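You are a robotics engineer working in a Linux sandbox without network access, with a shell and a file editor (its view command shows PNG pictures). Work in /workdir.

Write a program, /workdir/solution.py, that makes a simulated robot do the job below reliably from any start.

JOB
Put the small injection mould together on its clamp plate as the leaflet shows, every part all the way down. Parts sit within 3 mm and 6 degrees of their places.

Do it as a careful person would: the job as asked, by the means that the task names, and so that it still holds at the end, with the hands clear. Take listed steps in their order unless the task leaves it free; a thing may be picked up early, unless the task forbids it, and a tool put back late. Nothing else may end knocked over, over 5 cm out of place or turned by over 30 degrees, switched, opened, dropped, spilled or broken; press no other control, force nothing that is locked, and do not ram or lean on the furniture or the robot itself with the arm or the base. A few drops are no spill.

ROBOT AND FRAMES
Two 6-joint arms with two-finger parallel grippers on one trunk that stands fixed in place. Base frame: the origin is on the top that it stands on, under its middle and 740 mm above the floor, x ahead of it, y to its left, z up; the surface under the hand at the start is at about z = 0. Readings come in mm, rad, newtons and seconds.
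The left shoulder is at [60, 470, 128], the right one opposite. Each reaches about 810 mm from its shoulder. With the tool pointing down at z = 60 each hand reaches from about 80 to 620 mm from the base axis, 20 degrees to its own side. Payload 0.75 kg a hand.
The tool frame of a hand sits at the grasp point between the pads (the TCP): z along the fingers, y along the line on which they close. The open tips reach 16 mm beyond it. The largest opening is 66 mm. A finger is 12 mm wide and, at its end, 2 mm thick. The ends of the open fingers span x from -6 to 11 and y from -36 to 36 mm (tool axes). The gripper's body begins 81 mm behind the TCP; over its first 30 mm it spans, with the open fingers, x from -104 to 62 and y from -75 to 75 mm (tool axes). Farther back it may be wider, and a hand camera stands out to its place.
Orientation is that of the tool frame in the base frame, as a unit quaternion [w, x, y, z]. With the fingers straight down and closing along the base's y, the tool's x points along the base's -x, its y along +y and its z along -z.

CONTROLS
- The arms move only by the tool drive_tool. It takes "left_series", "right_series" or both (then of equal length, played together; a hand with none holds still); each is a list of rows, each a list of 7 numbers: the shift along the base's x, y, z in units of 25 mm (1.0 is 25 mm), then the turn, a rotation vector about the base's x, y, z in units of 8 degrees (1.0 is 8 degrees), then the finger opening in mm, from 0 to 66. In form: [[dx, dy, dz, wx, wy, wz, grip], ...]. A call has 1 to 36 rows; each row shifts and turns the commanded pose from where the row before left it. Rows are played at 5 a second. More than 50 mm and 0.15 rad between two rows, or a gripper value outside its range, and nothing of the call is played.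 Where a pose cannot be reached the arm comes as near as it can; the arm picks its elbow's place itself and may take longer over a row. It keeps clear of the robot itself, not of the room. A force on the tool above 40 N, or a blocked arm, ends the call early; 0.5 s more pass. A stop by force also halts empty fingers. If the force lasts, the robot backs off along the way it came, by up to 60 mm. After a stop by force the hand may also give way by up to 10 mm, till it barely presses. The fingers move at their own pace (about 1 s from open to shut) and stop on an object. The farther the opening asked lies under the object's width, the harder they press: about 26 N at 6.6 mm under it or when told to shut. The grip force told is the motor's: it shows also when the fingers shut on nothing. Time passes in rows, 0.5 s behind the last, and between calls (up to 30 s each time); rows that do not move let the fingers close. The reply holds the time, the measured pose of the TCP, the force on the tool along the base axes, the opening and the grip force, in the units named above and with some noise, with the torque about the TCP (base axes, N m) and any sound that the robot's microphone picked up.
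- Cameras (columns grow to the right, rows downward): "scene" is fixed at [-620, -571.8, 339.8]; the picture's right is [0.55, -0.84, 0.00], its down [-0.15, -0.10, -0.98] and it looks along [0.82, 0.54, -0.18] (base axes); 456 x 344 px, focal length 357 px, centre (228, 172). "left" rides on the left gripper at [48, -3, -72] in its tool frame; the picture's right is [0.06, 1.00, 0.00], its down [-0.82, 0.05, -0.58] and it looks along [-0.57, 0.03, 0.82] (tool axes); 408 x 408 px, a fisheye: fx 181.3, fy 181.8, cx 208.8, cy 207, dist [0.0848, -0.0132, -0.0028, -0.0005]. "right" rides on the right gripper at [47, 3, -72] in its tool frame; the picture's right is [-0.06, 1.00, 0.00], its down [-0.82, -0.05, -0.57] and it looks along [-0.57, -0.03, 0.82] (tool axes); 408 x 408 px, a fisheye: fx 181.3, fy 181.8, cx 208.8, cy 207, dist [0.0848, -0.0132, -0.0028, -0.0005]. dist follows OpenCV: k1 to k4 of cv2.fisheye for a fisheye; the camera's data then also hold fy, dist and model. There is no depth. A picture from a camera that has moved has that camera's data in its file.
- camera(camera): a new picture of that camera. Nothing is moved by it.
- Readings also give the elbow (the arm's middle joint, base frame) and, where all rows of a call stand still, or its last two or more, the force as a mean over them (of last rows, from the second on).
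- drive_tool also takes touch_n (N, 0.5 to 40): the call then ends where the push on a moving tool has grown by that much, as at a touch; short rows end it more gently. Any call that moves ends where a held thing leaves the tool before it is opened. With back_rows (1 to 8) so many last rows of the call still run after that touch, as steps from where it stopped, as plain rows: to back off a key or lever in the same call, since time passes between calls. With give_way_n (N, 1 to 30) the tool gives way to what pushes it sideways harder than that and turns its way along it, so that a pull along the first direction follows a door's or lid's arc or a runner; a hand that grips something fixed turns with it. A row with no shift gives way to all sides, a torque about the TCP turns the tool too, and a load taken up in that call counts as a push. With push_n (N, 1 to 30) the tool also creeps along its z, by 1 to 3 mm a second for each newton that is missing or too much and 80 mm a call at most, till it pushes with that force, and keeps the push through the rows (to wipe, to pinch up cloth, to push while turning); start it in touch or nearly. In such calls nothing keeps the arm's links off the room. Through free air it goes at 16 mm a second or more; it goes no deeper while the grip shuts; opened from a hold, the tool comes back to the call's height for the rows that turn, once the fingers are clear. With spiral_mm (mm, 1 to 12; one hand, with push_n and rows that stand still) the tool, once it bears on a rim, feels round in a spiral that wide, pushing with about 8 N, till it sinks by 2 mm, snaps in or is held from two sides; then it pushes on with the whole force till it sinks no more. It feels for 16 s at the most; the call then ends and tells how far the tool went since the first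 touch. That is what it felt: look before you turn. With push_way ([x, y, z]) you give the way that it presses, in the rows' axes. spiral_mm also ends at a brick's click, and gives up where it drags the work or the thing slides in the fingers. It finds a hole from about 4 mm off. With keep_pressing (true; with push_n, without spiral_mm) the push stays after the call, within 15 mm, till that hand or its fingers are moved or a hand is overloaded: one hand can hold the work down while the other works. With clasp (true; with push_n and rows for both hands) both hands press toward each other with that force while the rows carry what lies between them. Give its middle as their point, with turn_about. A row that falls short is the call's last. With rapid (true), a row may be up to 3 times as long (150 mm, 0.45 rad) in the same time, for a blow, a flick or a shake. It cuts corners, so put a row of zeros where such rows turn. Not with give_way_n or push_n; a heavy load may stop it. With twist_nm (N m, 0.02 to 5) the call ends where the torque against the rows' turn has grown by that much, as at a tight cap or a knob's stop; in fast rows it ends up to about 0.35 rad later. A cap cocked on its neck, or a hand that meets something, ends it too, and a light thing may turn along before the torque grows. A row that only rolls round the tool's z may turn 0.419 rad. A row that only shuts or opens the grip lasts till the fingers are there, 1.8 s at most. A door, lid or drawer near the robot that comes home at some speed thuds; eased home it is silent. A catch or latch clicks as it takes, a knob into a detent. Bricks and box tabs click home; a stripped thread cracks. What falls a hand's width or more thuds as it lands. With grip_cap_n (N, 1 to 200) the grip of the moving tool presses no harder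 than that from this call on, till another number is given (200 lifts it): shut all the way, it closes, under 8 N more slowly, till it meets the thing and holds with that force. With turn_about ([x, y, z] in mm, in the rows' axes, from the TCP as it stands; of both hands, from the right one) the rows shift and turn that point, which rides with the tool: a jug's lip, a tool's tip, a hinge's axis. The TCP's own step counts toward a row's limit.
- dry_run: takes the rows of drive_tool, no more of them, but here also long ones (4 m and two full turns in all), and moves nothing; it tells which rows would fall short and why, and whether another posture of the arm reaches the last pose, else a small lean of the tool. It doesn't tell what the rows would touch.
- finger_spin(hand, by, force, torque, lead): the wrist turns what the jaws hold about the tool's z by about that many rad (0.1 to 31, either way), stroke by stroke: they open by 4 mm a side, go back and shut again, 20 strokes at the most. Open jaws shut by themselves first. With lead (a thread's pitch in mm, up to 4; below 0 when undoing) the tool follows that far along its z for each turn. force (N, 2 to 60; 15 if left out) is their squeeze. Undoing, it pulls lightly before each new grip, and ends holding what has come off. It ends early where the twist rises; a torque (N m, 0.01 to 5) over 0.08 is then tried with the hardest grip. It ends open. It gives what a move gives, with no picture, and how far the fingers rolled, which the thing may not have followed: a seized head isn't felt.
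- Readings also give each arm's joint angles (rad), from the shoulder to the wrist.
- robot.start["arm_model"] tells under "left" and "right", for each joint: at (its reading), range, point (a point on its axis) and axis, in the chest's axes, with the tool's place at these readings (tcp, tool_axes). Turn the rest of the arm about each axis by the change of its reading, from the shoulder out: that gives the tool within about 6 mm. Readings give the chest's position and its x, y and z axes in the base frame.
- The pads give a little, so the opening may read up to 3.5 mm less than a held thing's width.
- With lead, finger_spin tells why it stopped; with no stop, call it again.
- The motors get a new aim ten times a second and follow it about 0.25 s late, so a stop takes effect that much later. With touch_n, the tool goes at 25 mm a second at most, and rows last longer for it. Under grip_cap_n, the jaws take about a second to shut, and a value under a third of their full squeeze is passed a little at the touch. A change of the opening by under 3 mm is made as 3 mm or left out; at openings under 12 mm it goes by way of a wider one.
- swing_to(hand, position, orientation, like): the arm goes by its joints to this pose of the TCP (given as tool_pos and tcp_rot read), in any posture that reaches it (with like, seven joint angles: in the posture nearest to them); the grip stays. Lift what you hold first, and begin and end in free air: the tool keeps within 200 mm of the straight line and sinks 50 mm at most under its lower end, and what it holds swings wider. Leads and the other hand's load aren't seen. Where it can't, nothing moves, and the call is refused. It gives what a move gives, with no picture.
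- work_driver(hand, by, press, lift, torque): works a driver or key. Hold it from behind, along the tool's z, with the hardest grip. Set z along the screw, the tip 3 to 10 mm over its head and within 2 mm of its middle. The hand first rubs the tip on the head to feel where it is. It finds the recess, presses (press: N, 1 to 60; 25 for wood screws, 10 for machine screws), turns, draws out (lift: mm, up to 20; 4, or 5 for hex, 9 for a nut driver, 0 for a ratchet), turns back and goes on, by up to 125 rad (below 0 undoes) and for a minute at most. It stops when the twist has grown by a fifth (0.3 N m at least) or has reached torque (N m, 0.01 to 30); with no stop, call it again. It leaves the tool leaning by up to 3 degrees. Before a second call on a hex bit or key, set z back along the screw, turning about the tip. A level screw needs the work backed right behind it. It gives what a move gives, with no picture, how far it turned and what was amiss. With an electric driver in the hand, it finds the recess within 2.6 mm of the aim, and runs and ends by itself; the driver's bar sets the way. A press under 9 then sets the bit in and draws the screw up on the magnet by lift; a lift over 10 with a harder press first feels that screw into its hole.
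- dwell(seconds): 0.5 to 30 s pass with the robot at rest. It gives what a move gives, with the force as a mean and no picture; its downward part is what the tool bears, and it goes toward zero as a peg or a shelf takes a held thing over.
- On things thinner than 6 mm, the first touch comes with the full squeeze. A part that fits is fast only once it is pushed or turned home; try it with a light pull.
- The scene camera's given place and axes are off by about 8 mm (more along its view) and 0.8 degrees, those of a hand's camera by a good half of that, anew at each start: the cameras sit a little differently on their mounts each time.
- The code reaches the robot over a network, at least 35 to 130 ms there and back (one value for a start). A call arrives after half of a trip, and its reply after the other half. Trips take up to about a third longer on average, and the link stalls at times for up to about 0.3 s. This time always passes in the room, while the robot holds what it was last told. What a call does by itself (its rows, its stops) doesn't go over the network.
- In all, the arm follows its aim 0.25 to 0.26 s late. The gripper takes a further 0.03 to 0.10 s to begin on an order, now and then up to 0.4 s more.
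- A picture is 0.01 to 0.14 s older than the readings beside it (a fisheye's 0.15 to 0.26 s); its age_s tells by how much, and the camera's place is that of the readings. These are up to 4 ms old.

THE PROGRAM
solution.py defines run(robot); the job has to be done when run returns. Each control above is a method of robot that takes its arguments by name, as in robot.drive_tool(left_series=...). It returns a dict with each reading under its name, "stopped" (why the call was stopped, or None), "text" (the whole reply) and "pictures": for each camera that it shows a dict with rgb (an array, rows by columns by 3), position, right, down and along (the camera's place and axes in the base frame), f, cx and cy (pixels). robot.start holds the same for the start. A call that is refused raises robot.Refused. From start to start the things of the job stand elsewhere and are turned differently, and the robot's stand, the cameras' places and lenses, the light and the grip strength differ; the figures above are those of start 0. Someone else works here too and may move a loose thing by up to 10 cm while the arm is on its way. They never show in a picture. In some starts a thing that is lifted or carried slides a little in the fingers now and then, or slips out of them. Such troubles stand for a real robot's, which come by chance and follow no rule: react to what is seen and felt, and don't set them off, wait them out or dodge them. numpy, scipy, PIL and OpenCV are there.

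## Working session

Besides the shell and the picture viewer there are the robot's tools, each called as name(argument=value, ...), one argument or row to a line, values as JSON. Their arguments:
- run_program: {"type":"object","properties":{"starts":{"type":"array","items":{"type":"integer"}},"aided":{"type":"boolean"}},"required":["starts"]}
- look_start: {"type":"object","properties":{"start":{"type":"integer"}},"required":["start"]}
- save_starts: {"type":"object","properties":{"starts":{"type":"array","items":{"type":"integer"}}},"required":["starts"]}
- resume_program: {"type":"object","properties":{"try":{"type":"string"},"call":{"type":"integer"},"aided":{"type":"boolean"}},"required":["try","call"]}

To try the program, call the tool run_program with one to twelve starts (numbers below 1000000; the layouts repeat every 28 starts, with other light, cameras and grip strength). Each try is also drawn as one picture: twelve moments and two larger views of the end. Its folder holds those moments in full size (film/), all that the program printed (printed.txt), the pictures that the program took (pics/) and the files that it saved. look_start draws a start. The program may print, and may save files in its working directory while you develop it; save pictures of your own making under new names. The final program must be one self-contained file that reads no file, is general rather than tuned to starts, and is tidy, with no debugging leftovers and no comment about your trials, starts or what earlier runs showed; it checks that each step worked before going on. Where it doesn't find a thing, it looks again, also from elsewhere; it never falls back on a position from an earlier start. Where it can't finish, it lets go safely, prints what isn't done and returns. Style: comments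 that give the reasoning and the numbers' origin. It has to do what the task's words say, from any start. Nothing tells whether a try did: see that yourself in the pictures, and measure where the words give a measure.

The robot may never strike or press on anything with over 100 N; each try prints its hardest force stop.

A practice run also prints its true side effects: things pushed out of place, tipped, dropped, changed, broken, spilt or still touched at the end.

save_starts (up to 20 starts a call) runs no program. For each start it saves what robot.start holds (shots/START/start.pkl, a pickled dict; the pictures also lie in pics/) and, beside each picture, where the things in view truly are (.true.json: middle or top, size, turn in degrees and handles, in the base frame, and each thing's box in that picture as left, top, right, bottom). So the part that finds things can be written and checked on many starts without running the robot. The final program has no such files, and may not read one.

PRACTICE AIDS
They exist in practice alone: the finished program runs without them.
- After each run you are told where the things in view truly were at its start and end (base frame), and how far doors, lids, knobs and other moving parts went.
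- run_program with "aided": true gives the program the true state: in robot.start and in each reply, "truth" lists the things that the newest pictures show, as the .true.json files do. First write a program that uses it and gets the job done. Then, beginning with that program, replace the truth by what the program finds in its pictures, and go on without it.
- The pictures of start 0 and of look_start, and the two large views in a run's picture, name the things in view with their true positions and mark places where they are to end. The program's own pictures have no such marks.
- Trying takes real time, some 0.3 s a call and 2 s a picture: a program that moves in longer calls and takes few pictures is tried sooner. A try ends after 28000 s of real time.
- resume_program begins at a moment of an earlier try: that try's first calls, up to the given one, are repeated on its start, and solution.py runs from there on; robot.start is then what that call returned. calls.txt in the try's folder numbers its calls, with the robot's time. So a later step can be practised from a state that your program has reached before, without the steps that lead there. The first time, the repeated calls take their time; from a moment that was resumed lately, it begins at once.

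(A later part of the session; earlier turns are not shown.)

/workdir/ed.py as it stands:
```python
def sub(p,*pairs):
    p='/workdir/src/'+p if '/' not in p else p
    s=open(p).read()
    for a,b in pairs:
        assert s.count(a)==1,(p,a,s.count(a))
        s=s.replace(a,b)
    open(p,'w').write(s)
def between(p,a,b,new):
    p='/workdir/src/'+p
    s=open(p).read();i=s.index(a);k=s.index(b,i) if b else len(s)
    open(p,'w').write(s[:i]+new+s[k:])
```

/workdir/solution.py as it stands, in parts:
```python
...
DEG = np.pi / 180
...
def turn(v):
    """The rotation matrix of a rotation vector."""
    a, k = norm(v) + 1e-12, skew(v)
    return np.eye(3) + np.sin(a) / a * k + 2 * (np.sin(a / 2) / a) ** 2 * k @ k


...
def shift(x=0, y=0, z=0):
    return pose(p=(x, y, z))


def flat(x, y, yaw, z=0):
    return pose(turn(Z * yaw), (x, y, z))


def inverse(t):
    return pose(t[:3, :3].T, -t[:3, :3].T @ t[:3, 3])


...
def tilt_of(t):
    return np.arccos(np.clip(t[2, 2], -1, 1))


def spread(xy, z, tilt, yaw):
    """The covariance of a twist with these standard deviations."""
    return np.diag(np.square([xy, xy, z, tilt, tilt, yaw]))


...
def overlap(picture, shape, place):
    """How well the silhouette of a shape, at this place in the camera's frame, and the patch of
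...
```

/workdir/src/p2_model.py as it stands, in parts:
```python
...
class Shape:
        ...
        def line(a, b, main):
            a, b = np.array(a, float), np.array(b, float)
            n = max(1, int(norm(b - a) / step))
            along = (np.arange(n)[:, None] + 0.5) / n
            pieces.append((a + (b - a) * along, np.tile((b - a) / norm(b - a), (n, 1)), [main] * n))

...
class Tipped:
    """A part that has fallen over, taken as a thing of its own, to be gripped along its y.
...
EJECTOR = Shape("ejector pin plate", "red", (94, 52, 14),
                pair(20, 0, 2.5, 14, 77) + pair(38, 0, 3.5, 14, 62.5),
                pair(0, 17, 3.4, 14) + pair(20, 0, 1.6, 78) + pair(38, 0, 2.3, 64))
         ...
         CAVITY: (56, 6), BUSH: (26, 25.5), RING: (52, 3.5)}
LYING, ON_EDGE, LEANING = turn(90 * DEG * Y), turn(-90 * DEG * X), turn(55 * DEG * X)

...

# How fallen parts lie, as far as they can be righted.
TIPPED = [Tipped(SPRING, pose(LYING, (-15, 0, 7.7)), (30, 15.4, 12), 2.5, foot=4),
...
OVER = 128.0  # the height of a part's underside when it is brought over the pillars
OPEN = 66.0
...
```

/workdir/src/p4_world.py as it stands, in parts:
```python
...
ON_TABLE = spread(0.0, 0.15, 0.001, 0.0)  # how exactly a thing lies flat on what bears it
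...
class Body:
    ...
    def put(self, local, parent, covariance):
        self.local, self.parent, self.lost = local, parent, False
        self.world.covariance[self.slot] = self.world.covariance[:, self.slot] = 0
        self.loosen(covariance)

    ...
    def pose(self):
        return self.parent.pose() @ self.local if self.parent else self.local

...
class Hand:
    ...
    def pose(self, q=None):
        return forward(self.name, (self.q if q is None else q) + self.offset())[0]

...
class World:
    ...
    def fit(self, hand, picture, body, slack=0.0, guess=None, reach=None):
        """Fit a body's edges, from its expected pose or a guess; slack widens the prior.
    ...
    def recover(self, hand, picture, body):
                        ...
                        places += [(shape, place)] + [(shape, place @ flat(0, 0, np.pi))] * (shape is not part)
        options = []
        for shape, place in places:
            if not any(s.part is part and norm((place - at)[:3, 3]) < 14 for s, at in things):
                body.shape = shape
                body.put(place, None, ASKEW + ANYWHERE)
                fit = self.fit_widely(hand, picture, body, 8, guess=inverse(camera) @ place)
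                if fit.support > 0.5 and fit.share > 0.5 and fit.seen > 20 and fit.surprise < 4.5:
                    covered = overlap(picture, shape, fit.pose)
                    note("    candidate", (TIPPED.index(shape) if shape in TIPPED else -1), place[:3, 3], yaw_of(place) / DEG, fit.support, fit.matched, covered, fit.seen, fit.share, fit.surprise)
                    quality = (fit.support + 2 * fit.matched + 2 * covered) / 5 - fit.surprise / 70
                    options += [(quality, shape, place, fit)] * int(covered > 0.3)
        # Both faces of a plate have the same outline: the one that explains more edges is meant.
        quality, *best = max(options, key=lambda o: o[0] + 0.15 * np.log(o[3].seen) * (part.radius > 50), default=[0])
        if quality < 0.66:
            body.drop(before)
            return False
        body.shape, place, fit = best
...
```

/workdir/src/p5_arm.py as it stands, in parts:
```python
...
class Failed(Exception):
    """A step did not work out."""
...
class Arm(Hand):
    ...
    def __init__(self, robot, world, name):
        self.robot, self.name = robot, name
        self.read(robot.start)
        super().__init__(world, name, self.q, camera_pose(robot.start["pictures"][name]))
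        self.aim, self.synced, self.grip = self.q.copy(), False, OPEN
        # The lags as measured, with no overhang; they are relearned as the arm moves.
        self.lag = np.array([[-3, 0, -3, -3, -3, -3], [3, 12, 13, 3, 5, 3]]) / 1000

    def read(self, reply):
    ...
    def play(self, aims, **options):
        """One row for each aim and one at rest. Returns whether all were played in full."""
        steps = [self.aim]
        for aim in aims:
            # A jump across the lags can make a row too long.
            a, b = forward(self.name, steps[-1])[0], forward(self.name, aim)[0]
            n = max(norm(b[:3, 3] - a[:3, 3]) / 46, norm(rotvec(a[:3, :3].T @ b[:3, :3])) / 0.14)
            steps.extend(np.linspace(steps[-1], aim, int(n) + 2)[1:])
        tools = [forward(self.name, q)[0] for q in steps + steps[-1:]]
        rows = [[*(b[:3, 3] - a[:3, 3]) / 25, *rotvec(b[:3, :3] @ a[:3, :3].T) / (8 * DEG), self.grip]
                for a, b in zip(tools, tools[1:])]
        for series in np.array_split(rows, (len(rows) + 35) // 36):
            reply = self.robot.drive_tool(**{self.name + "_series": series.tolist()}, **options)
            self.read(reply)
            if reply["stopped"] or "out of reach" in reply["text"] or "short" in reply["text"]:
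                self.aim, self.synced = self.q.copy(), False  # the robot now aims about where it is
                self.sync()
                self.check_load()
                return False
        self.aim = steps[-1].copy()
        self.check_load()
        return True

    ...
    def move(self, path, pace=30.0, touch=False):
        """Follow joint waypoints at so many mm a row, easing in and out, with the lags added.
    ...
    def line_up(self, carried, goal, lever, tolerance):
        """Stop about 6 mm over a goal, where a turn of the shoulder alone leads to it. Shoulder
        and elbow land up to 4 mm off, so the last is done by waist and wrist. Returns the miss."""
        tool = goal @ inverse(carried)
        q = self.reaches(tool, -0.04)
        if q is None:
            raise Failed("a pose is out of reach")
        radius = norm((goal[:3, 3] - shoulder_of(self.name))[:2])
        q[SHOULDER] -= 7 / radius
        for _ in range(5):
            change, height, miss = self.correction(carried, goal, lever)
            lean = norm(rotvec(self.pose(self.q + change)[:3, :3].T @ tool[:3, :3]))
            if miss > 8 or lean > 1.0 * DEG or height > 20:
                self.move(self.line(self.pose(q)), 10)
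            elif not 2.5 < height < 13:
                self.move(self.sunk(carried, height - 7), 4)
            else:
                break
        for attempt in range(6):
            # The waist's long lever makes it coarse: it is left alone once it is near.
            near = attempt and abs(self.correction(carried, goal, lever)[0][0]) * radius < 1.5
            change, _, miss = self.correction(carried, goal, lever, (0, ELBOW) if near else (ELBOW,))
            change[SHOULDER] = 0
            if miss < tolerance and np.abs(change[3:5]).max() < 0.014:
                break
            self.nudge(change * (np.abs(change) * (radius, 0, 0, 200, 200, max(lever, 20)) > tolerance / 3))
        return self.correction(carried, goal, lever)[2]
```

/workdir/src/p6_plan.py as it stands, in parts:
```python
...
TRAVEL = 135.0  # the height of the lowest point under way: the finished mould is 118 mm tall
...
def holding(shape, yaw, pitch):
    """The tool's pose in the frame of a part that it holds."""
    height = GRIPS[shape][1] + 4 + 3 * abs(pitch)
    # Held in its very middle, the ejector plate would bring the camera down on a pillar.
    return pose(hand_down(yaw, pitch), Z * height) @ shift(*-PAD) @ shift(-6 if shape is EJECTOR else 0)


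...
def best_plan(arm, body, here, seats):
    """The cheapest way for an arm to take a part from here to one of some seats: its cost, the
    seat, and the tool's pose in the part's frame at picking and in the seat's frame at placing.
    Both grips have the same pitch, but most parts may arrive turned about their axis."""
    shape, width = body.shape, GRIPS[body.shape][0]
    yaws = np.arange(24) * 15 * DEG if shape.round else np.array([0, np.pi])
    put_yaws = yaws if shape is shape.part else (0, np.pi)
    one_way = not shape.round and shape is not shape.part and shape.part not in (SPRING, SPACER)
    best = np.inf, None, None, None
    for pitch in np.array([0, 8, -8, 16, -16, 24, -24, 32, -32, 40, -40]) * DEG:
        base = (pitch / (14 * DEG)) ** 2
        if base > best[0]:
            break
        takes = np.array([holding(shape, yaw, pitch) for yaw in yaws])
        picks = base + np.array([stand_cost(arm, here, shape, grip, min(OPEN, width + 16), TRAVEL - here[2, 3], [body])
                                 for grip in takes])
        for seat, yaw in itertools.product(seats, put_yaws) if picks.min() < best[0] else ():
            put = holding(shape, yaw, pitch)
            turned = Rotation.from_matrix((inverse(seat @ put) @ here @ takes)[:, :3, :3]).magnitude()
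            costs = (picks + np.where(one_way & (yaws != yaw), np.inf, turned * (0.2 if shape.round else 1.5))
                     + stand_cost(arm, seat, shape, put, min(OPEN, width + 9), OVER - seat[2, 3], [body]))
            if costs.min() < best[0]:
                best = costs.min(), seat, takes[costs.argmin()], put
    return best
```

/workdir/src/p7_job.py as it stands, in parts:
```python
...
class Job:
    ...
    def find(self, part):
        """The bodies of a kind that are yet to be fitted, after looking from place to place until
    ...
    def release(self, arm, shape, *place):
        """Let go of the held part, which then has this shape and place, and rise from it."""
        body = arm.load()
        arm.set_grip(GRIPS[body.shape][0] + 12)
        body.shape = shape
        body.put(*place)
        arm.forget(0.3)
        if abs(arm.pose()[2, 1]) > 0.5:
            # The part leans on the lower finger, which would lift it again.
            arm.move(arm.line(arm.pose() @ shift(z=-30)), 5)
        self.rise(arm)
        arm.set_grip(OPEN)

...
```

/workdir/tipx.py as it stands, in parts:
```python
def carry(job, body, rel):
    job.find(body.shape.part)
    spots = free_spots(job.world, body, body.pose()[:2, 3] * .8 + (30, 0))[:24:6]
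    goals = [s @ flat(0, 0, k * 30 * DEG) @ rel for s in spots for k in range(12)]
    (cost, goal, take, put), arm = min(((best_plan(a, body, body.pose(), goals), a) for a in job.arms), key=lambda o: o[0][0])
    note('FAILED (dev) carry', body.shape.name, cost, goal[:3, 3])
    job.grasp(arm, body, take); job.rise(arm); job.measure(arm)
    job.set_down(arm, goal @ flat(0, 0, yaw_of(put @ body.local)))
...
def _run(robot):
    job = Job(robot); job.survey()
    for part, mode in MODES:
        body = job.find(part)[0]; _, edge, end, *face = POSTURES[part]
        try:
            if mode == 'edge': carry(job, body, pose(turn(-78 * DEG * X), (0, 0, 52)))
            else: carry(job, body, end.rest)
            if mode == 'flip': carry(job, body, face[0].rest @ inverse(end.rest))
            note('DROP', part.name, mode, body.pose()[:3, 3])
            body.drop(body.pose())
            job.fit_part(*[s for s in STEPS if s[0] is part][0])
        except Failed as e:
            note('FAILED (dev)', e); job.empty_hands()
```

View /workdir/v/a.png

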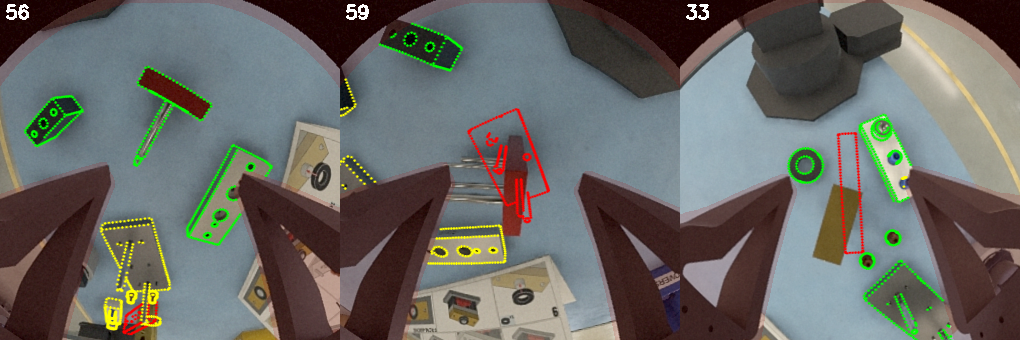

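```bash
cd /workdir && python3 - <<'E'
from ed import *
sub('src/p4_world.py',
('covered = overlap(picture, shape, fit.pose)\n','covered = overlap(picture, shape, fit.pose) * (1.4 if part is EJECTOR else 1)  # its pins aren\'t red\n'))
between('p2_model.py','LYING, ON_EDGE, LEANING','# How fallen parts lie, as','''LYING, ON_EDGE = turn(90 * DEG * Y), turn(-90 * DEG * X)


def tipped_plate(plate):
    """A plate on its long edge, on its end and, unless pins prevent that, on its face. It is
    turned about the line on which the fingers close, so each way up leads over its end."""
    length, width, height = plate.box
    yield Tipped(plate, pose(ON_EDGE, (0, -height / 2, width / 2)), (length, height, width), width / 2 - 6,
                 pose(LYING, Z * length / 2))
    yield Tipped(plate, pose(LYING, (-height / 2, 0, length / 2)), (height, width, length), length / 2 - 6)
    if not plate.cylinders:
        yield Tipped(plate, pose(LYING @ LYING, Z * height), plate.box, 5, pose(LYING.T, Z * length / 2))


''')
sub('src/p7_job.py',
('''        if abs(arm.pose()[2, 1]) > 0.5:
            # The part leans on the lower finger, which would lift it again.
            arm.move(arm.line(arm.pose() @ shift(z=-30)), 5)
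''',''))
sub('src/p6_plan.py',
('''            put = holding(shape, yaw, pitch)
''','''            put, rise = holding(shape, yaw, pitch), OVER - seat[2, 3] if tilt_of(seat) < 0.5 else TRAVEL
'''),
('min(OPEN, width + 9), OVER - seat[2, 3], [body]))','min(OPEN, width + 9), rise, [body]))'))
sub('src/p5_arm.py',
('''            self.read(reply)
            if reply["stopped"] or''','''            self.read(reply)
            self.stopped = reply["stopped"]
            if self.stopped or'''),
('self.aim, self.synced, self.grip = self.q.copy(), False, OPEN','self.aim, self.synced, self.stopped, self.grip = self.q.copy(), False, None, OPEN'),
('''            else:
                break
        for attempt in range(6):''','''            else:
                break
            if self.stopped:
                raise Failed("the hand has met something")
        for attempt in range(6):'''))
s=open('tipx.py').read()
s=s.replace('''            if mode == 'edge': carry(job, body, pose(turn(-78 * DEG * X), (0, 0, 52)))
            else: carry(job, body, end.rest)
''','''            carry(job, body, end.rest); body.fallen = True
            if mode == 'edge':
                job.find(part); l, w, h = part.box
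                side = globals()['_TS'] = Tipped(part, flat(0, 0, 90 * DEG) @ end.rest, (w, h, l), l / 2 - 6)
                body.shape, body.fallen = side, False; body.put(body.pose() @ flat(0, 0, -90 * DEG), None, ON_TABLE + spread(2, 0, 0, .03))
                carry(job, body, edge.rest @ inverse(side.rest))
''')
open('tipx.py','w').write(s)
E
./mk.sh; cat tipx.py >> solution.py; echo "MODES = (CAVITY,'edge'),(CORE,'flip')" >> solution.py
```

```text
(no output)
```

run_program(
  starts=[197,199,205],
  aided=true,
)

```text
start 197: the program ran to its end; ended at 287 s after 135 calls; force stops 0; side effects: md core is still touched; picture: runs/030_start197/film.png
truly, at the start (base frame, mm): mould clamp plate middle [145.0, -30.0, 54.0], turned 77.0 degrees; spacer block middle [141.0, -172.0, 22.0], turned 81.0 degrees; spacer block middle [227.0, -286.0, 22.0], turned 72.0 degrees; ejector pin plate middle [119.0, -292.0, 39.0], turned 121.0 degrees; return spring middle [201.0, 151.0, 31.0], turned 77.0 degrees; return spring middle [210.0, 188.0, 31.0], turned 77.0 degrees; core plate middle [6.0, -202.0, 10.0], turned 102.0 degrees; core insert middle [43.0, 74.0, 12.0], turned 107.0 degrees; core insert middle [139.0, 215.0, 12.0], turned 74.0 degrees; cavity plate middle [30.0, 269.0, 11.0], turned 70.0 degrees; sprue bush middle [219.0, 229.0, 30.0], turned 77.0 degrees; locating ring middle [127.0, 283.0, 6.0], turned 86.0 degrees; parts block middle [211.0, 192.0, 13.0], turned 77.0 degrees
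truly, at the end (base frame, mm): mould clamp plate middle [145.0, -30.0, 54.0], turned 77.0 degrees; spacer block middle [141.0, -172.0, 22.0], turned 81.0 degrees; spacer block middle [227.0, -286.0, 22.0], turned 72.0 degrees; ejector pin plate middle [119.0, -292.0, 39.0], turned 121.0 degrees; return spring middle [201.0, 151.0, 31.0], turned 77.0 degrees; return spring middle [210.0, 188.0, 31.0], turned 77.0 degrees; core plate middle [-52.0, -63.0, 10.0], turned 120.0 degrees; core insert middle [43.0, 74.0, 12.0], turned 107.0 degrees; core insert middle [139.0, 215.0, 12.0], turned 74.0 degrees; cavity plate middle [76.0, 216.0, 75.0], turned 10.0 degrees; sprue bush middle [219.0, 229.0, 30.0], turned 77.0 degrees; locating ring middle [127.0, 283.0, 6.0], turned 86.0 degrees; mould leaflet middle [-231.0, -100.0, 133.0], turned 91.0 degrees; parts block middle [211.0, 192.0, 13.0], turned 77.0 degrees

start 199: the program ran to its end; ended at 212 s after 66 calls; force stops 0; side effects: none; picture: runs/030_start199/film.png
truly, at the start (base frame, mm): mould clamp plate middle [135.0, -5.0, 54.0], turned -78.0 degrees; spacer block middle [3.0, 128.0, 22.0], turned -98.0 degrees; spacer block middle [39.0, 251.0, 22.0], turned -56.0 degrees; ejector pin plate middle [148.0, 224.0, 39.0], turned -115.0 degrees; return spring middle [48.0, -207.0, 31.0], turned -99.0 degrees; return spring middle [42.0, -245.0, 31.0], turned -99.0 degrees; core plate middle [265.0, 140.0, 10.0], turned -108.0 degrees; core insert middle [157.0, -140.0, 12.0], turned -68.0 degrees; core insert middle [104.0, -147.0, 12.0], turned -60.0 degrees; cavity plate middle [261.0, -240.0, 11.0], turned -111.0 degrees; sprue bush middle [36.0, -286.0, 30.0], turned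 -99.0 degrees; locating ring middle [152.0, -314.0, 6.0], turned -87.0 degrees; mould leaflet middle [456.0, 64.0, 133.0], turned -85.0 degrees; parts block middle [42.0, -249.0, 13.0], turned -99.0 degrees
truly, at the end (base frame, mm): mould clamp plate middle [132.0, 0.0, 54.0], turned -77.0 degrees; spacer block middle [3.0, 128.0, 22.0], turned -98.0 degrees; spacer block middle [39.0, 251.0, 22.0], turned -56.0 degrees; ejector pin plate middle [148.0, 224.0, 39.0], turned -115.0 degrees; return spring middle [48.0, -207.0, 31.0], turned -99.0 degrees; return spring middle [42.0, -245.0, 31.0], turned -99.0 degrees; core plate middle [244.0, 132.0, 75.0], turned -138.0 degrees; core insert middle [157.0, -140.0, 12.0], turned -68.0 degrees; core insert middle [127.0, -118.0, 12.0], turned -60.0 degrees; cavity plate middle [91.0, -150.0, 11.0], turned -59.0 degrees; sprue bush middle [36.0, -286.0, 30.0], turned -99.0 degrees; locating ring middle [152.0, -314.0, 6.0], turned -87.0 degrees; mould leaflet middle [456.0, 64.0, 133.0], turned -85.0 degrees; parts block middle [42.0, -249.0, 13.0], turned -99.0 degrees

start 205: the program ran to its end; ended at 638 s after 221 calls; force stops 1, the hardest at 56 N; side effects: none; picture: runs/030_start205/film.png
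truly, at the start (base frame, mm): mould clamp plate middle [156.0, -40.0, 54.0], turned -69.0 degrees; spacer block middle [16.0, 95.0, 22.0], turned -74.0 degrees; spacer block middle [-13.0, 211.0, 22.0], turned -86.0 degrees; ejector pin plate middle [117.0, 167.0, 39.0], turned -79.0 degrees; return spring middle [40.0, -173.0, 31.0], turned -94.0 degrees; return spring middle [38.0, -211.0, 31.0], turned -94.0 degrees; core plate middle [248.0, 225.0, 10.0], turned -106.0 degrees; core insert middle [116.0, -173.0, 12.0], turned -94.0 degrees; core insert middle [134.0, -255.0, 12.0], turned -70.0 degrees; cavity plate middle [213.0, -260.0, 11.0], turned -85.0 degrees; sprue bush middle [35.0, -253.0, 30.0], turned -94.0 degrees; locating ring middle [117.0, -346.0, 6.0], turned -79.0 degrees; mould leaflet middle [412.0, -136.0, 133.0], turned -104.0 degrees; parts block middle [37.0, -215.0, 13.0], turned -94.0 degrees
truly, at the end (base frame, mm): mould clamp plate middle [156.0, -40.0, 54.0], turned -69.0 degrees; spacer block middle [16.0, 95.0, 22.0], turned -74.0 degrees; spacer block middle [-13.0, 211.0, 22.0], turned -86.0 degrees; ejector pin plate middle [117.0, 167.0, 39.0], turned -79.0 degrees; return spring middle [40.0, -173.0, 31.0], turned -94.0 degrees; return spring middle [38.0, -211.0, 31.0], turned -94.0 degrees; core plate middle [210.0, 326.0, 75.0], turned -108.0 degrees; core insert middle [116.0, -173.0, 12.0], turned -94.0 degrees; core insert middle [132.0, -258.0, 12.0], turned -64.0 degrees; cavity plate middle [198.0, -277.0, 11.0], turned -119.0 degrees; sprue bush middle [35.0, -253.0, 30.0], turned -94.0 degrees; locating ring middle [117.0, -346.0, 6.0], turned -79.0 degrees; parts block middle [37.0, -215.0, 13.0], turned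 -94.0 degrees; mould leaflet middle [450.0, -143.0, 133.0], turned -99.0 degrees
```

```bash
cd /workdir && ls && cat mk.sh && wc -l src/*.py && python3 dr.py 030 | head -80
```

```text
an1.py
an10.py
an11.py
an12.py
an13.py
an14.py
an15.py
an16.py
an17.py
an18.py
an19.py
an2.py
an3.py
an4.py
an5.py
an6.py
an7.py
an8.py
an9.py
cal.pkl
calls.py
devtail.py
dr.py
dropx.py
dropy.py
dv.py
e2.py
e3.py
e4.py
e5.py
e6.py
ed.py
explib.py
kin.py
lay.py
mk.sh
mv.py
mv2.py
mv3.py
ob.py
obs.pkl
ov.py
pics
rawlib.py
rp.py
runs
shots
sm.py
solution.py
src
src_ctx4
src_ctx6
start0
t1.py
t10.py
t11.py
t12.py
t13.py
t14.py
t15.py
t2.py
t3.py
t4.py
t5.py
t6.py
t7.py
t8.py
t9.py
tipx.py
tool_list.py
trk.py
v
vl.py
vw.py
#!/bin/bash
cd /workdir; cat src/p[0-9]*.py > solution.py; [ "$1" = final ] || cat devtail.py >> solution.py; python3 -c "import solution"
   17 src/p0_head.py
  127 src/p1_geom.py
  229 src/p2_model.py
  279 src/p3_vision.py
  354 src/p4_world.py
  244 src/p5_arm.py
  170 src/p6_plan.py
  432 src/p7_job.py
 1852 total
== runs/030_start197
13    FAILED (dev) carry cavity plate 5.07 [-10.84 238.14  75.  ]
36    FAILED (dev) carry cavity plate 10.06 [-17.88 152.31  28.  ]
51    FAILED (dev) the cavity plate doesn't show in the hand
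57    FAILED (dev) carry core plate 11.82 [  -6.8  -132.66   75.  ]
82    FAILED (dev) carry core plate 322.26 [  -4.77 -237.81   10.  ]
88    ODD 88 None ["right hand out of reach, approached as far as the arm can: row 2 (row 2: the arm would meet the robot's body; short by 4.0 mm and 0.0 ra
90    ODD 90 None ["right hand out of reach, approached as far as the arm can: row 4 (row 4: the arm would meet the robot's body; short by 7.0 mm and 0.017 
92    ODD 92 None ["right hand out of reach, approached as far as the arm can: row 2 (row 2: the arm would meet the robot's body; short by 4.0 mm and 0.0 ra
94    ODD 94 None ["right hand out of reach, approached as far as the arm can: row 2 (row 2: the arm would meet the robot's body; short by 4.0 mm and 0.017 
96    ODD 96 None ["right hand out of reach, approached as far as the arm can: row 2 (row 2: the arm would meet the robot's body; short by 3.0 mm and 0.0 ra
98    ODD 98 None ["right hand out of reach, approached as far as the arm can: row 2 (row 2: the arm would meet the robot's body; short by 15.0 mm and 0.07 
100    ODD 100 None ["right hand out of reach, approached as far as the arm can: row 2 (row 2: the arm would meet the robot's body; short by 16.0 mm and 0.07
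102    ODD 102 None ["right hand out of reach, approached as far as the arm can: row 2 (row 2: the arm would meet the robot's body; short by 16.0 mm and 0.07
104    ODD 104 None ["right hand out of reach, approached as far as the arm can: row 2 (row 2: the arm would meet the robot's body; short by 15.0 mm and 0.07
106    ODD 106 None ["right hand out of reach, approached as far as the arm can: row 2 (row 2: the arm would meet the robot's body; short by 15.0 mm and 0.07
108    ODD 108 None ["right hand out of reach, approached as far as the arm can: row 2 (row 2: the arm would meet the robot's body; short by 15.0 mm and 0.07
110    ODD 110 None ["right hand out of reach, approached as far as the arm can: row 3 (row 3: the arm would meet the robot's body; short by 6.0 mm and 0.017
112    ODD 112 None ["right hand out of reach, approached as far as the arm can: row 3 (row 3: the arm would meet the robot's body; short by 8.0 mm and 0.017
114    ODD 114 None ["right hand out of reach, approached as far as the arm can: row 3 (row 3: the arm would meet the robot's body; short by 8.0 mm and 0.017
116    ODD 116 None ["right hand out of reach, approached as far as the arm can: row 3 (row 3: the arm would meet the robot's body; short by 8.0 mm and 0.017
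118    ODD 118 None ["right hand out of reach, approached as far as the arm can: row 3 (row 3: the arm would meet the robot's body; short by 9.0 mm and 0.017
120    ODD 120 None ["right hand out of reach, approached as far as the arm can: row 1 (row 1: the arm would meet the robot's body; short by 3.0 mm and 0.0 r
122    ODD 122 None ["right hand out of reach, approached as far as the arm can: row 2 (row 2: the arm would meet the robot's body; short by 16.0 mm and 0.07
124    ODD 124 None ["right hand out of reach, approached as far as the arm can: row 1 (row 1: the arm would meet the robot's body; short by 4.0 mm and 0.0 r
126    ODD 126 None ["right hand out of reach, approached as far as the arm can: row 1 (row 1: the arm would meet the robot's body; short by 4.0 mm and 0.0 r
128    ODD 128 None ["right hand out of reach, approached as far as the arm can: row 1 (row 1: the arm would meet the robot's body; short by 4.0 mm and 0.0 r
130    ODD 130 None ["right hand out of reach, approached as far as the arm can: row 1 (row 1: the arm would meet the robot's body; short by 4.0 mm and 0.0 r
135    FAILED (dev) the fingers missed the core plate
== runs/030_start199
13    FAILED (dev) carry cavity plate 6.32 [ 133.02 -211.49   75.  ]
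38    FAILED (dev) carry cavity plate 9.79 [ 294.94 -236.92   28.  ]
41    FAILED (dev) the cavity plate is not where it was
41    FAILED (dev) carry core plate 6.95 [247.32 146.81  75.  ]
55    ODD 55 None ['the left wrist leant on something, up to 25 N']
56    ODD 56 None ['the left wrist leant on something, up to 6 N']
57    ODD 57 None ['the left wrist leant on something, up to 5 N']
62    FAILED (dev) carry core plate 658.29 [291.68  17.94  10.  ]
66    FAILED (dev) the core plate is not where it was
== runs/030_start205
13    FAILED (dev) carry cavity plate 5.68 [ 226.24 -269.06   75.  ]
33    FAILED (dev) carry cavity plate 12.50 [ 158.07 -177.82   28.  ]
50 DROP cavity plate edge [ 202.   -238    0.  ]
      truth ([156, -40, 54], 0) ([16, 95, 22], 0) ([-13, 211, 22], 0) ([117, 167, 39], 0) ([40, -173, 31], 0) ([38, -211, 31], 0) ([248, 225, 10], 0) ([116, -173, 12], 0) ([134, -255, 12], 0) ([196, -237, 28], 90) ([35, -253, 30], 0) ([117, -346, 6], 0) ([37, -215, 13], 0) ([412, -136, 133], 0)
55 [2 looks] cavity plate 0 right pitch 24 at [ 203 -239 -0] posture 9 to (([ 240., -200., 75.]), 90)  c9
75 [1 looks] cavity plate 0 right pitch 32 at [ 246 -226 0] posture 10 to (([ 233, -165, 11. ]), 90)  c21
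91    FAILED something is in the way of the cavity plate
108 [1 looks] cavity plate 0 right pitch 40 at [ 205 -246 1] posture 10 to (([ 305, -276, 11. ]), 90)  c13
127 [1 looks] cavity plate 0 right pitch 16 at [ 242 -243 0] posture 11 to (([ 220., -220., 75.]), 90)  c8
150 [1 looks] cavity plate 0 right pitch 40 at [ 211 -223 1] posture 10 to (([ 305, -276, 11. ]), 90)  c13
190    FAILED (dev) carry core plate 6.66 [217.06 310.44  75.  ]
214    FAILED (dev) carry core plate 13.61 [205.78 393.64  10.  ]
220    ODD 220 stopped in row 5 (left hand): the force on the tool passed its limit at 56 N (the readings are from after the stop); the commanded pose is now
221    FAILED (dev) the hand has met something
```

```bash
cd /workdir && cat src/p0*.py src/p1*.py src/p2*.py
```

```text
"""Put the small injection mould together on its clamp plate, as the leaflet shows.

The joint readings are degrees off and the holes have 0.4 mm of play, so all is done by sight.
The hand cameras find the parts by colour and shape and then follow their edges. One Kalman
filter holds the pose of every part together with the errors of both arms. Each part is looked
at before it is picked, measured again in the hand, lined up over its pins, lowered until it
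sits, let go and looked at once more.

Units are mm, rad and N. Poses are 4 x 4 matrices; a twist is (shift, rotation vector).
"""
import contextlib
import itertools

import cv2
import numpy as np
from scipy.spatial.transform import Rotation


# ---------------------------------------------------------------------------------------------
# Poses
# ---------------------------------------------------------------------------------------------

X, Y, Z = np.eye(3)
DEG = np.pi / 180
norm = np.linalg.norm


def grid(*axes):
    return np.array(list(itertools.product(*axes)), float)


def skew(v):
    return np.array([[0, -v[2], v[1]], [v[2], 0, -v[0]], [-v[1], v[0], 0]])


def turn(v):
    """The rotation matrix of a rotation vector."""
    a, k = norm(v) + 1e-12, skew(v)
    return np.eye(3) + np.sin(a) / a * k + 2 * (np.sin(a / 2) / a) ** 2 * k @ k


def rotvec(r):
    return Rotation.from_matrix(r).as_rotvec()


def pose(r=np.eye(3), p=(0, 0, 0)):
    t = np.eye(4)
    t[:3, :3], t[:3, 3] = r, p
    return t


def shift(x=0, y=0, z=0):
    return pose(p=(x, y, z))


def flat(x, y, yaw, z=0):
    return pose(turn(Z * yaw), (x, y, z))


def inverse(t):
    return pose(t[:3, :3].T, -t[:3, :3].T @ t[:3, 3])


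def apply(t, points):
    return np.asarray(points) @ t[:3, :3].T + t[:3, 3]


def from_twist(x):
    return pose(turn(x[3:]), x[:3])


def to_twist(t):
    return np.r_[t[:3, 3], rotvec(t[:3, :3])]


def adjoint(t):
    """Takes a twist in the frame t to the same motion in the frame that t is given in."""
    a = np.zeros((6, 6))
    a[:3, :3] = a[3:, 3:] = t[:3, :3]
    a[:3, 3:] = skew(t[:3, 3]) @ t[:3, :3]
    return a


def wrap(angle, period=2 * np.pi):
    return (angle + period / 2) % period - period / 2


def yaw_of(t):
    return np.arctan2(t[1, 0], t[0, 0])


def tilt_of(t):
    return np.arccos(np.clip(t[2, 2], -1, 1))


def spread(xy, z, tilt, yaw):
    """The covariance of a twist with these standard deviations."""
    return np.diag(np.square([xy, xy, z, tilt, tilt, yaw]))


# ---------------------------------------------------------------------------------------------
# Kinematics. Joints: waist, shoulder, elbow, forearm roll, wrist pitch, wrist roll.
# ---------------------------------------------------------------------------------------------

SIDE = {"left": 1, "right": -1}
# Link lengths from robot.start["arm_model"]. The upper arm is cranked by 60 mm in 300.
UPPER_ARM, CRANK, FOREARM, HAND = 305.9, 0.1959, 300.0, 199.7


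def shoulder_of(hand):
    return np.array([60.0, 470.0 * SIDE[hand], 128.0])


def forward(hand, q):
    """The tool's pose, and each joint's motion as a twist in the base frame."""
    r, p, motions = np.eye(3), shoulder_of(hand), []
    links = (0 * Z, UPPER_ARM * turn(Y * CRANK) @ Z, FOREARM * Z, 0 * Z, 0 * Z, HAND * Z)
    for angle, axis, link in zip(q, (Z, Y, Y, Z, Y, Z), links):
        motions.append(np.r_[skew(p) @ r @ axis, r @ axis])
        r = r @ turn(axis * angle)
        p = p + r @ link
    return pose(r, p), np.array(motions).T


def backward(hand, tool):
    """The joints for a tool pose, elbow up and wrist bent down; None beyond the arm's reach."""
    wrist = tool[:3, 3] - HAND * tool[:3, 2] - shoulder_of(hand)
    c = (wrist @ wrist - UPPER_ARM ** 2 - FOREARM ** 2) / (2 * UPPER_ARM * FOREARM)
    if abs(c) > 1:
        return None
    bend = np.arccos(c)
    waist = np.arctan2(wrist[1], wrist[0])
    lean = (np.arctan2(norm(wrist[:2]), wrist[2])
            - np.arctan2(FOREARM * np.sin(bend), UPPER_ARM + FOREARM * c))
    m = (turn(Z * waist) @ turn(Y * (lean + bend))).T @ tool[:3, :3]
    return np.array([waist, lean - CRANK, bend + CRANK, np.arctan2(m[1, 2], m[0, 2]),
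                     np.arccos(np.clip(m[2, 2], -1, 1)), np.arctan2(m[2, 1], -m[2, 0])])


def hand_down(yaw, pitch=0.0):
    """A tool pointing down. Its camera is on the side opposite to yaw; a pitch about the line
    on which the fingers close leans it toward the camera's side."""
    return turn(Z * yaw) @ turn(-Y * pitch) @ np.diag([-1.0, 1.0, -1.0])


# ---------------------------------------------------------------------------------------------
# The things. Each frame lies in the middle of the underside, x along the mould's length.
# The sizes are measured from camera pictures of the parts.
# ---------------------------------------------------------------------------------------------

class Shape:
    """A box and upright cylinders (x, y, radius, bottom, top), which hide what is behind them,
    and rims (x, y, radius, height): the circles that show as edges. Polished steel mirrors its
    surroundings and often shows no edge: so do all pins, and a round part below the height foot."""

    def __init__(self, name, colour, box=None, cylinders=(), rims=(), outline=None, foot=0):
        self.name, self.colour, self.box, self.foot, self.part = name, colour, box, foot, self
        self.cylinders, self.rims, self.rest = list(cylinders), list(rims), np.eye(4)
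        self.round = box is None
        # Length, width and height of the silhouette that the colour search looks for.
        self.outline = outline or box
        self.height = max([box[2] if box else 0] + [c[4] for c in cylinders] + [r[3] for r in rims])
        self.radius = norm(self.outline[:2]) / 2 if box else self.outline[0] / 2

    def edges(self, eye, step):
        """Points on the edges as seen from eye, their directions, and whether each is a main
        edge, one that can be counted on."""
        pieces = []

        def line(a, b, main):
            a, b = np.array(a, float), np.array(b, float)
            n = max(1, int(norm(b - a) / step))
            along = (np.arange(n)[:, None] + 0.5) / n
            pieces.append((a + (b - a) * along, np.tile((b - a) / norm(b - a), (n, 1)), [main] * n))

        if self.box:
            length, width, height = self.box
            corners = np.array([(1, 1), (-1, 1), (-1, -1), (1, -1)]) * (length / 2, width / 2)
            for a, b in zip(corners, np.roll(corners, 1, axis=0)):
                line((*a, 0), (*b, 0), True)
                line((*a, height), (*b, height), True)
                line((*a, 0), (*a, height), True)
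        for x, y, r, bottom, top in self.cylinders:
            distance = np.hypot(eye[0] - x, eye[1] - y)
            for side in (-1, 1) if distance > 1.2 * r else ():
                a = np.arctan2(eye[1] - y, eye[0] - x) + side * np.arccos(r / distance)
                at = (x + r * np.cos(a), y + r * np.sin(a))
                line((*at, bottom), (*at, top), self.round and bottom >= self.foot)
        for x, y, r, z in self.rims:
            n = max(10, int(2 * np.pi * r / step))
            a = (np.arange(n) + 0.5) * 2 * np.pi / n
            pieces.append((np.c_[x + r * np.cos(a), y + r * np.sin(a), 0 * a + z],
                           np.c_[-np.sin(a), np.cos(a), 0 * a], [self.round and z >= self.foot] * n))
        return [np.concatenate(column) for column in zip(*pieces)]

    def hides(self, eye, points, grown):
        """Which points lie behind the shape, grown by so many mm, as seen from eye."""
        ray = points - eye
        ray[np.abs(ray) < 1e-9] = 1e-9
        spans = []
        if self.box:
            high = np.array(self.box) * (0.5, 0.5, 1) + grown
            a, b = (np.r_[-high[:2], -grown] - eye) / ray, (high - eye) / ray
            spans.append((np.minimum(a, b).max(1), np.maximum(a, b).min(1)))
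        for x, y, r, bottom, top in self.cylinders:
            out = eye[:2] - (x, y)
            square, mixed = (ray[:, :2] ** 2).sum(1), ray[:, :2] @ out
            root = np.sqrt(np.maximum(mixed ** 2 - square * (out @ out - (r + grown) ** 2), 0))
            a, b = (bottom - grown - eye[2]) / ray[:, 2], (top + grown - eye[2]) / ray[:, 2]
            spans.append((np.maximum((-mixed - root) / square, np.minimum(a, b)),
                          np.minimum((-mixed + root) / square, np.maximum(a, b))))
        return np.any([(enter < leave) & (enter < 1) & (leave > 0) for enter, leave in spans], 0)

    def distance(self, points):
        """How far points lie outside the shape, at least."""
        gaps = [np.maximum(norm(points[:, :2] - (x, y), axis=1) - r, points[:, 2] - top - 2)
                for x, y, r, _, top in self.cylinders]
        if self.box:
            gaps.append((np.abs(points) - np.array(self.box) * (0.5, 0.5, 1)).max(1))
        return np.min(gaps, axis=0)


class Mould:
    """The clamp plate with the parts that sit on it so far. To the cameras they are one thing,
    which is still known when a held plate hides most of it."""

    def __init__(self):
        self.name, self.round, self.radius, self.height = CLAMP.name, False, CLAMP.radius, OVER - 10
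        self.part, self.parts = self, [(CLAMP, np.zeros(3))]

    def edges(self, eye, step):
        pieces = []
        for part, at in self.parts:
            points, directions, main = part.edges(eye - at, 1.3 * step)
            # Round parts have the most play on their seats.
            pieces.append((points + at, directions, main & (not part.round)))
        return [np.concatenate(column) for column in zip(*pieces)]

    def hides(self, eye, points, grown):
        return np.any([part.hides(eye - at, points - at, grown) for part, at in self.parts], axis=0)

    def distance(self, points):
        return np.min([part.distance(points - at) for part, at in self.parts], axis=0)


class Tipped:
    """A part that has fallen over, taken as a thing of its own, to be gripped along its y.
    rest is the part's pose in it. Set down in the pose righted, it comes to lie a step nearer
    to upright. Lying round parts show their outline at the height of the axis, the foot."""

    def __init__(self, part, rest, outline, tips, righted=None, foot=0):
        self.part, self.rest, self.outline, self.foot, self.round = part, rest, outline, foot, False
        self.name, self.colour, self.box = part.name, part.colour, None
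        self.height, self.radius = outline[2], norm(outline[:2]) / 2
        self.righted = inverse(rest) if righted is None else righted
        GRIPS[self] = outline[1], tips

    def edges(self, eye, step):
        points, directions, main = self.part.edges(apply(inverse(self.rest), eye), step)
        return apply(self.rest, points), directions @ self.rest[:3, :3].T, main | self.part.round

    def hides(self, eye, points, grown):
        return self.part.hides(apply(inverse(self.rest), eye), apply(inverse(self.rest), points), grown)

    def distance(self, points):
        return self.part.distance(apply(inverse(self.rest), points))


def pair(x, y, *rest):
    return [(x, y, *rest), (-x, -y, *rest)]


DOWELS = pair(0, 17) + pair(62, 19) + pair(62, -19)
CLAMP = Shape("clamp plate", "grey", (190, 84, 16),
              pair(62, 0, 5, 16, 102.5) + [(x, y, 3, 16, 23) for x, y in DOWELS],
              pair(62, 0, 3, 107) + [(x, y, 2, 24) for x, y in DOWELS])
EJECTOR = Shape("ejector pin plate", "red", (94, 52, 14),
                pair(20, 0, 2.5, 14, 77) + pair(38, 0, 3.5, 14, 62.5),
                pair(0, 17, 3.4, 14) + pair(20, 0, 1.6, 78) + pair(38, 0, 2.3, 64))
SPRING = Shape("return spring", "blue", None, [(0, 0, 7.7, 0, 30)],
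               [(0, 0, 7.7, 0), (0, 0, 7.7, 30), (0, 0, 4.9, 30)], (15.4, 15.4, 30))
SPACER = Shape("spacer block", "black", (24, 56, 44), (), [(0, 0, 5.4, 44)] + pair(0, 19, 3.4, 44))
CORE = Shape("core plate", "grey", (150, 56, 20), (),
             pair(62, 0, 5.35, 20) + pair(38, 0, 4.3, 20) + pair(20, 0, 11, 20)
             + pair(62, 0, 5.35, 0) + pair(38, 0, 4.3, 0) + pair(20, 0, 3, 0))
INSERT = Shape("core insert", "copper", None, [(0, 0, 10.5, 0, 10), (0, 0, 6.5, 10, 23.5)],
               [(0, 0, 10.5, 0), (0, 0, 10.5, 10), (0, 0, 6.2, 24), (0, 0, 2.9, 24)], (21, 21, 12))
CAVITY = Shape("cavity plate", "yellow", (150, 56, 22), (),
               pair(62, 0, 5.35, 22) + [(0, 0, 6, 22), (0, 0, 6, 0)] + pair(62, 0, 5.35, 0) + pair(20, 0, 8, 0))
BUSH = Shape("sprue bush", "grey", None, [(0, 0, 5.5, 0, 21.5), (0, 0, 13, 21.5, 35)],
             [(0, 0, 13, 21.5), (0, 0, 12.2, 36), (0, 0, 7.3, 36)], (26, 26, 36), foot=34)
RING = Shape("locating ring", "black", None, [(0, 0, 26, 0, 11)],
             [(0, 0, 26, 0), (0, 0, 26, 11), (0, 0, 13.4, 11)], (52, 52, 11))
BLOCK = Shape("parts block", "white", (124, 40, 26))
# Where the springs and the bush stand in the parts block's pockets.
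POCKETS = {SPRING: [shift(-42, 0, 16), shift(-4, 0, 16)], BUSH: [shift(38, 0, 12)]}

# Where a part is gripped: its width there, and how far over its underside the fingertips stay.
GRIPS = {EJECTOR: (52, 5), SPRING: (15.4, 17), SPACER: (56, 26), CORE: (56, 5), INSERT: (13, 14),
         CAVITY: (56, 6), BUSH: (26, 25.5), RING: (52, 3.5)}
LYING, ON_EDGE = turn(90 * DEG * Y), turn(-90 * DEG * X)


def tipped_plate(plate):
    """A plate on its long edge, on its end and, unless pins prevent that, on its face. It is
    turned about the line on which the fingers close, so each way up leads over its end."""
    length, width, height = plate.box
    yield Tipped(plate, pose(ON_EDGE, (0, -height / 2, width / 2)), (length, height, width), width / 2 - 6,
                 pose(LYING, Z * length / 2))
    yield Tipped(plate, pose(LYING, (-height / 2, 0, length / 2)), (height, width, length), length / 2 - 6)
    if not plate.cylinders:
        yield Tipped(plate, pose(LYING @ LYING, Z * height), plate.box, 5, pose(LYING.T, Z * length / 2))


# How fallen parts lie, as far as they can be righted.
TIPPED = [Tipped(SPRING, pose(LYING, (-15, 0, 7.7)), (30, 15.4, 12), 2.5, foot=4),
          Tipped(SPACER, pose(LYING, (-22, 0, 12)), (44, 56, 24), 8),
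          Tipped(SPACER, pose(LYING @ turn(90 * DEG * Z), (-22, 0, 28)), (44, 24, 56), 30),
          Tipped(INSERT, pose(LYING, (-9, 0, 10.5)), (18, 21, 14), 4, foot=7),
          *tipped_plate(EJECTOR), *tipped_plate(CORE), *tipped_plate(CAVITY)]
POSTURES = {part: [part] + [t for t in TIPPED if t.part is part] for part in GRIPS if part.part is part}
# Where the fingertips press a part down: their opening, clear of pins and holes, and the height.
TOPS = {EJECTOR: (0, 14), SPRING: (10, 30), SPACER: (22, 44), CORE: (0, 20), INSERT: (16.5, 10),
        CAVITY: (22, 22), BUSH: (0, 36), RING: (36, 11)}
# The leaflet's steps: the part, the x and z of its underside on the clamp plate, and the height
# at which it meets the first pin or hole that guides it.
STEPS = [(EJECTOR, 0, 16, 24), (SPRING, 38, 30, 80), (SPRING, -38, 30, 80),
         (SPACER, 62, 16, 107), (SPACER, -62, 16, 107), (CORE, 0, 60, 107),
         (INSERT, 20, 70, 94), (INSERT, -20, 70, 94), (CAVITY, 0, 80, 107),
         (BUSH, 0, 80.5, 102), (RING, 0, 102, 116)]
OVER = 128.0  # the height of a part's underside when it is brought over the pillars

OPEN = 66.0
PAD = np.array([3.5, 0, 12.0])  # the middle of the pads' last 8 mm, in tool axes

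# A finger's edges as the hand camera sees them, in tool axes with y counted outward from half
# the opening: the end, the inner edge and the outer one.
FINGER_END = (8.8, -0.1, 16.2), (-0.6, -0.1, 16.1)
FINGER_INNER = (-0.6, -0.1, 16.1), (-23, 6, -45)
FINGER_OUTER = (8.8, 3, 16.2), (16.8, 21, -25)


def on_finger(points, gap, side):
    return (np.array(points, float) + Y * gap / 2) * (1, side, 1)


class Fingers:
    """The empty fingers, followed like a part: they tell how the camera sits on the hand."""
    name, round, radius = "fingers", False, 60

    def __init__(self, gap):
        points, directions, inward = [], [], []
        for line, n, into in (FINGER_END, 8, Y), (FINGER_INNER, 30, Y), (FINGER_OUTER, 24, -X):
            for side in -1, 1:
                a, b = on_finger(line, gap, side)
                points.append(a + (b - a) * (np.arange(n)[:, None] + 0.75) / (n + 0.5))
                directions += [(b - a) / norm(b - a)] * n
                inward += [into * (1, side, 1)] * n
        self.points, self.directions, self.inward = map(np.vstack, (points, directions, inward))

    def edges(self, eye, step):
        return self.points, self.directions, np.ones(len(self.points), bool)

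    def guesses(self, picture, mount):
        """For each of several depths of the camera, the pose that best has the dark fingers
        inside these edges and something lighter outside."""
        light = cv2.GaussianBlur(np.log(picture.rgb.mean(2) + 8), (0, 0), 1.0)
        steps = np.arange(-14, 14.1, 1.0)
        for depth in range(-18, 19, 3):
            moves = grid(steps, steps, [depth])
            inside, outside = (picture.at(light, picture.project(
                apply(inverse(mount), self.points + k * self.inward) - moves[:, None])) for k in (1.2, -1.2))
            yield inverse(mount @ shift(*moves[np.clip(outside - inside, -0.1, 0.4).mean(1).argmax()]))
```

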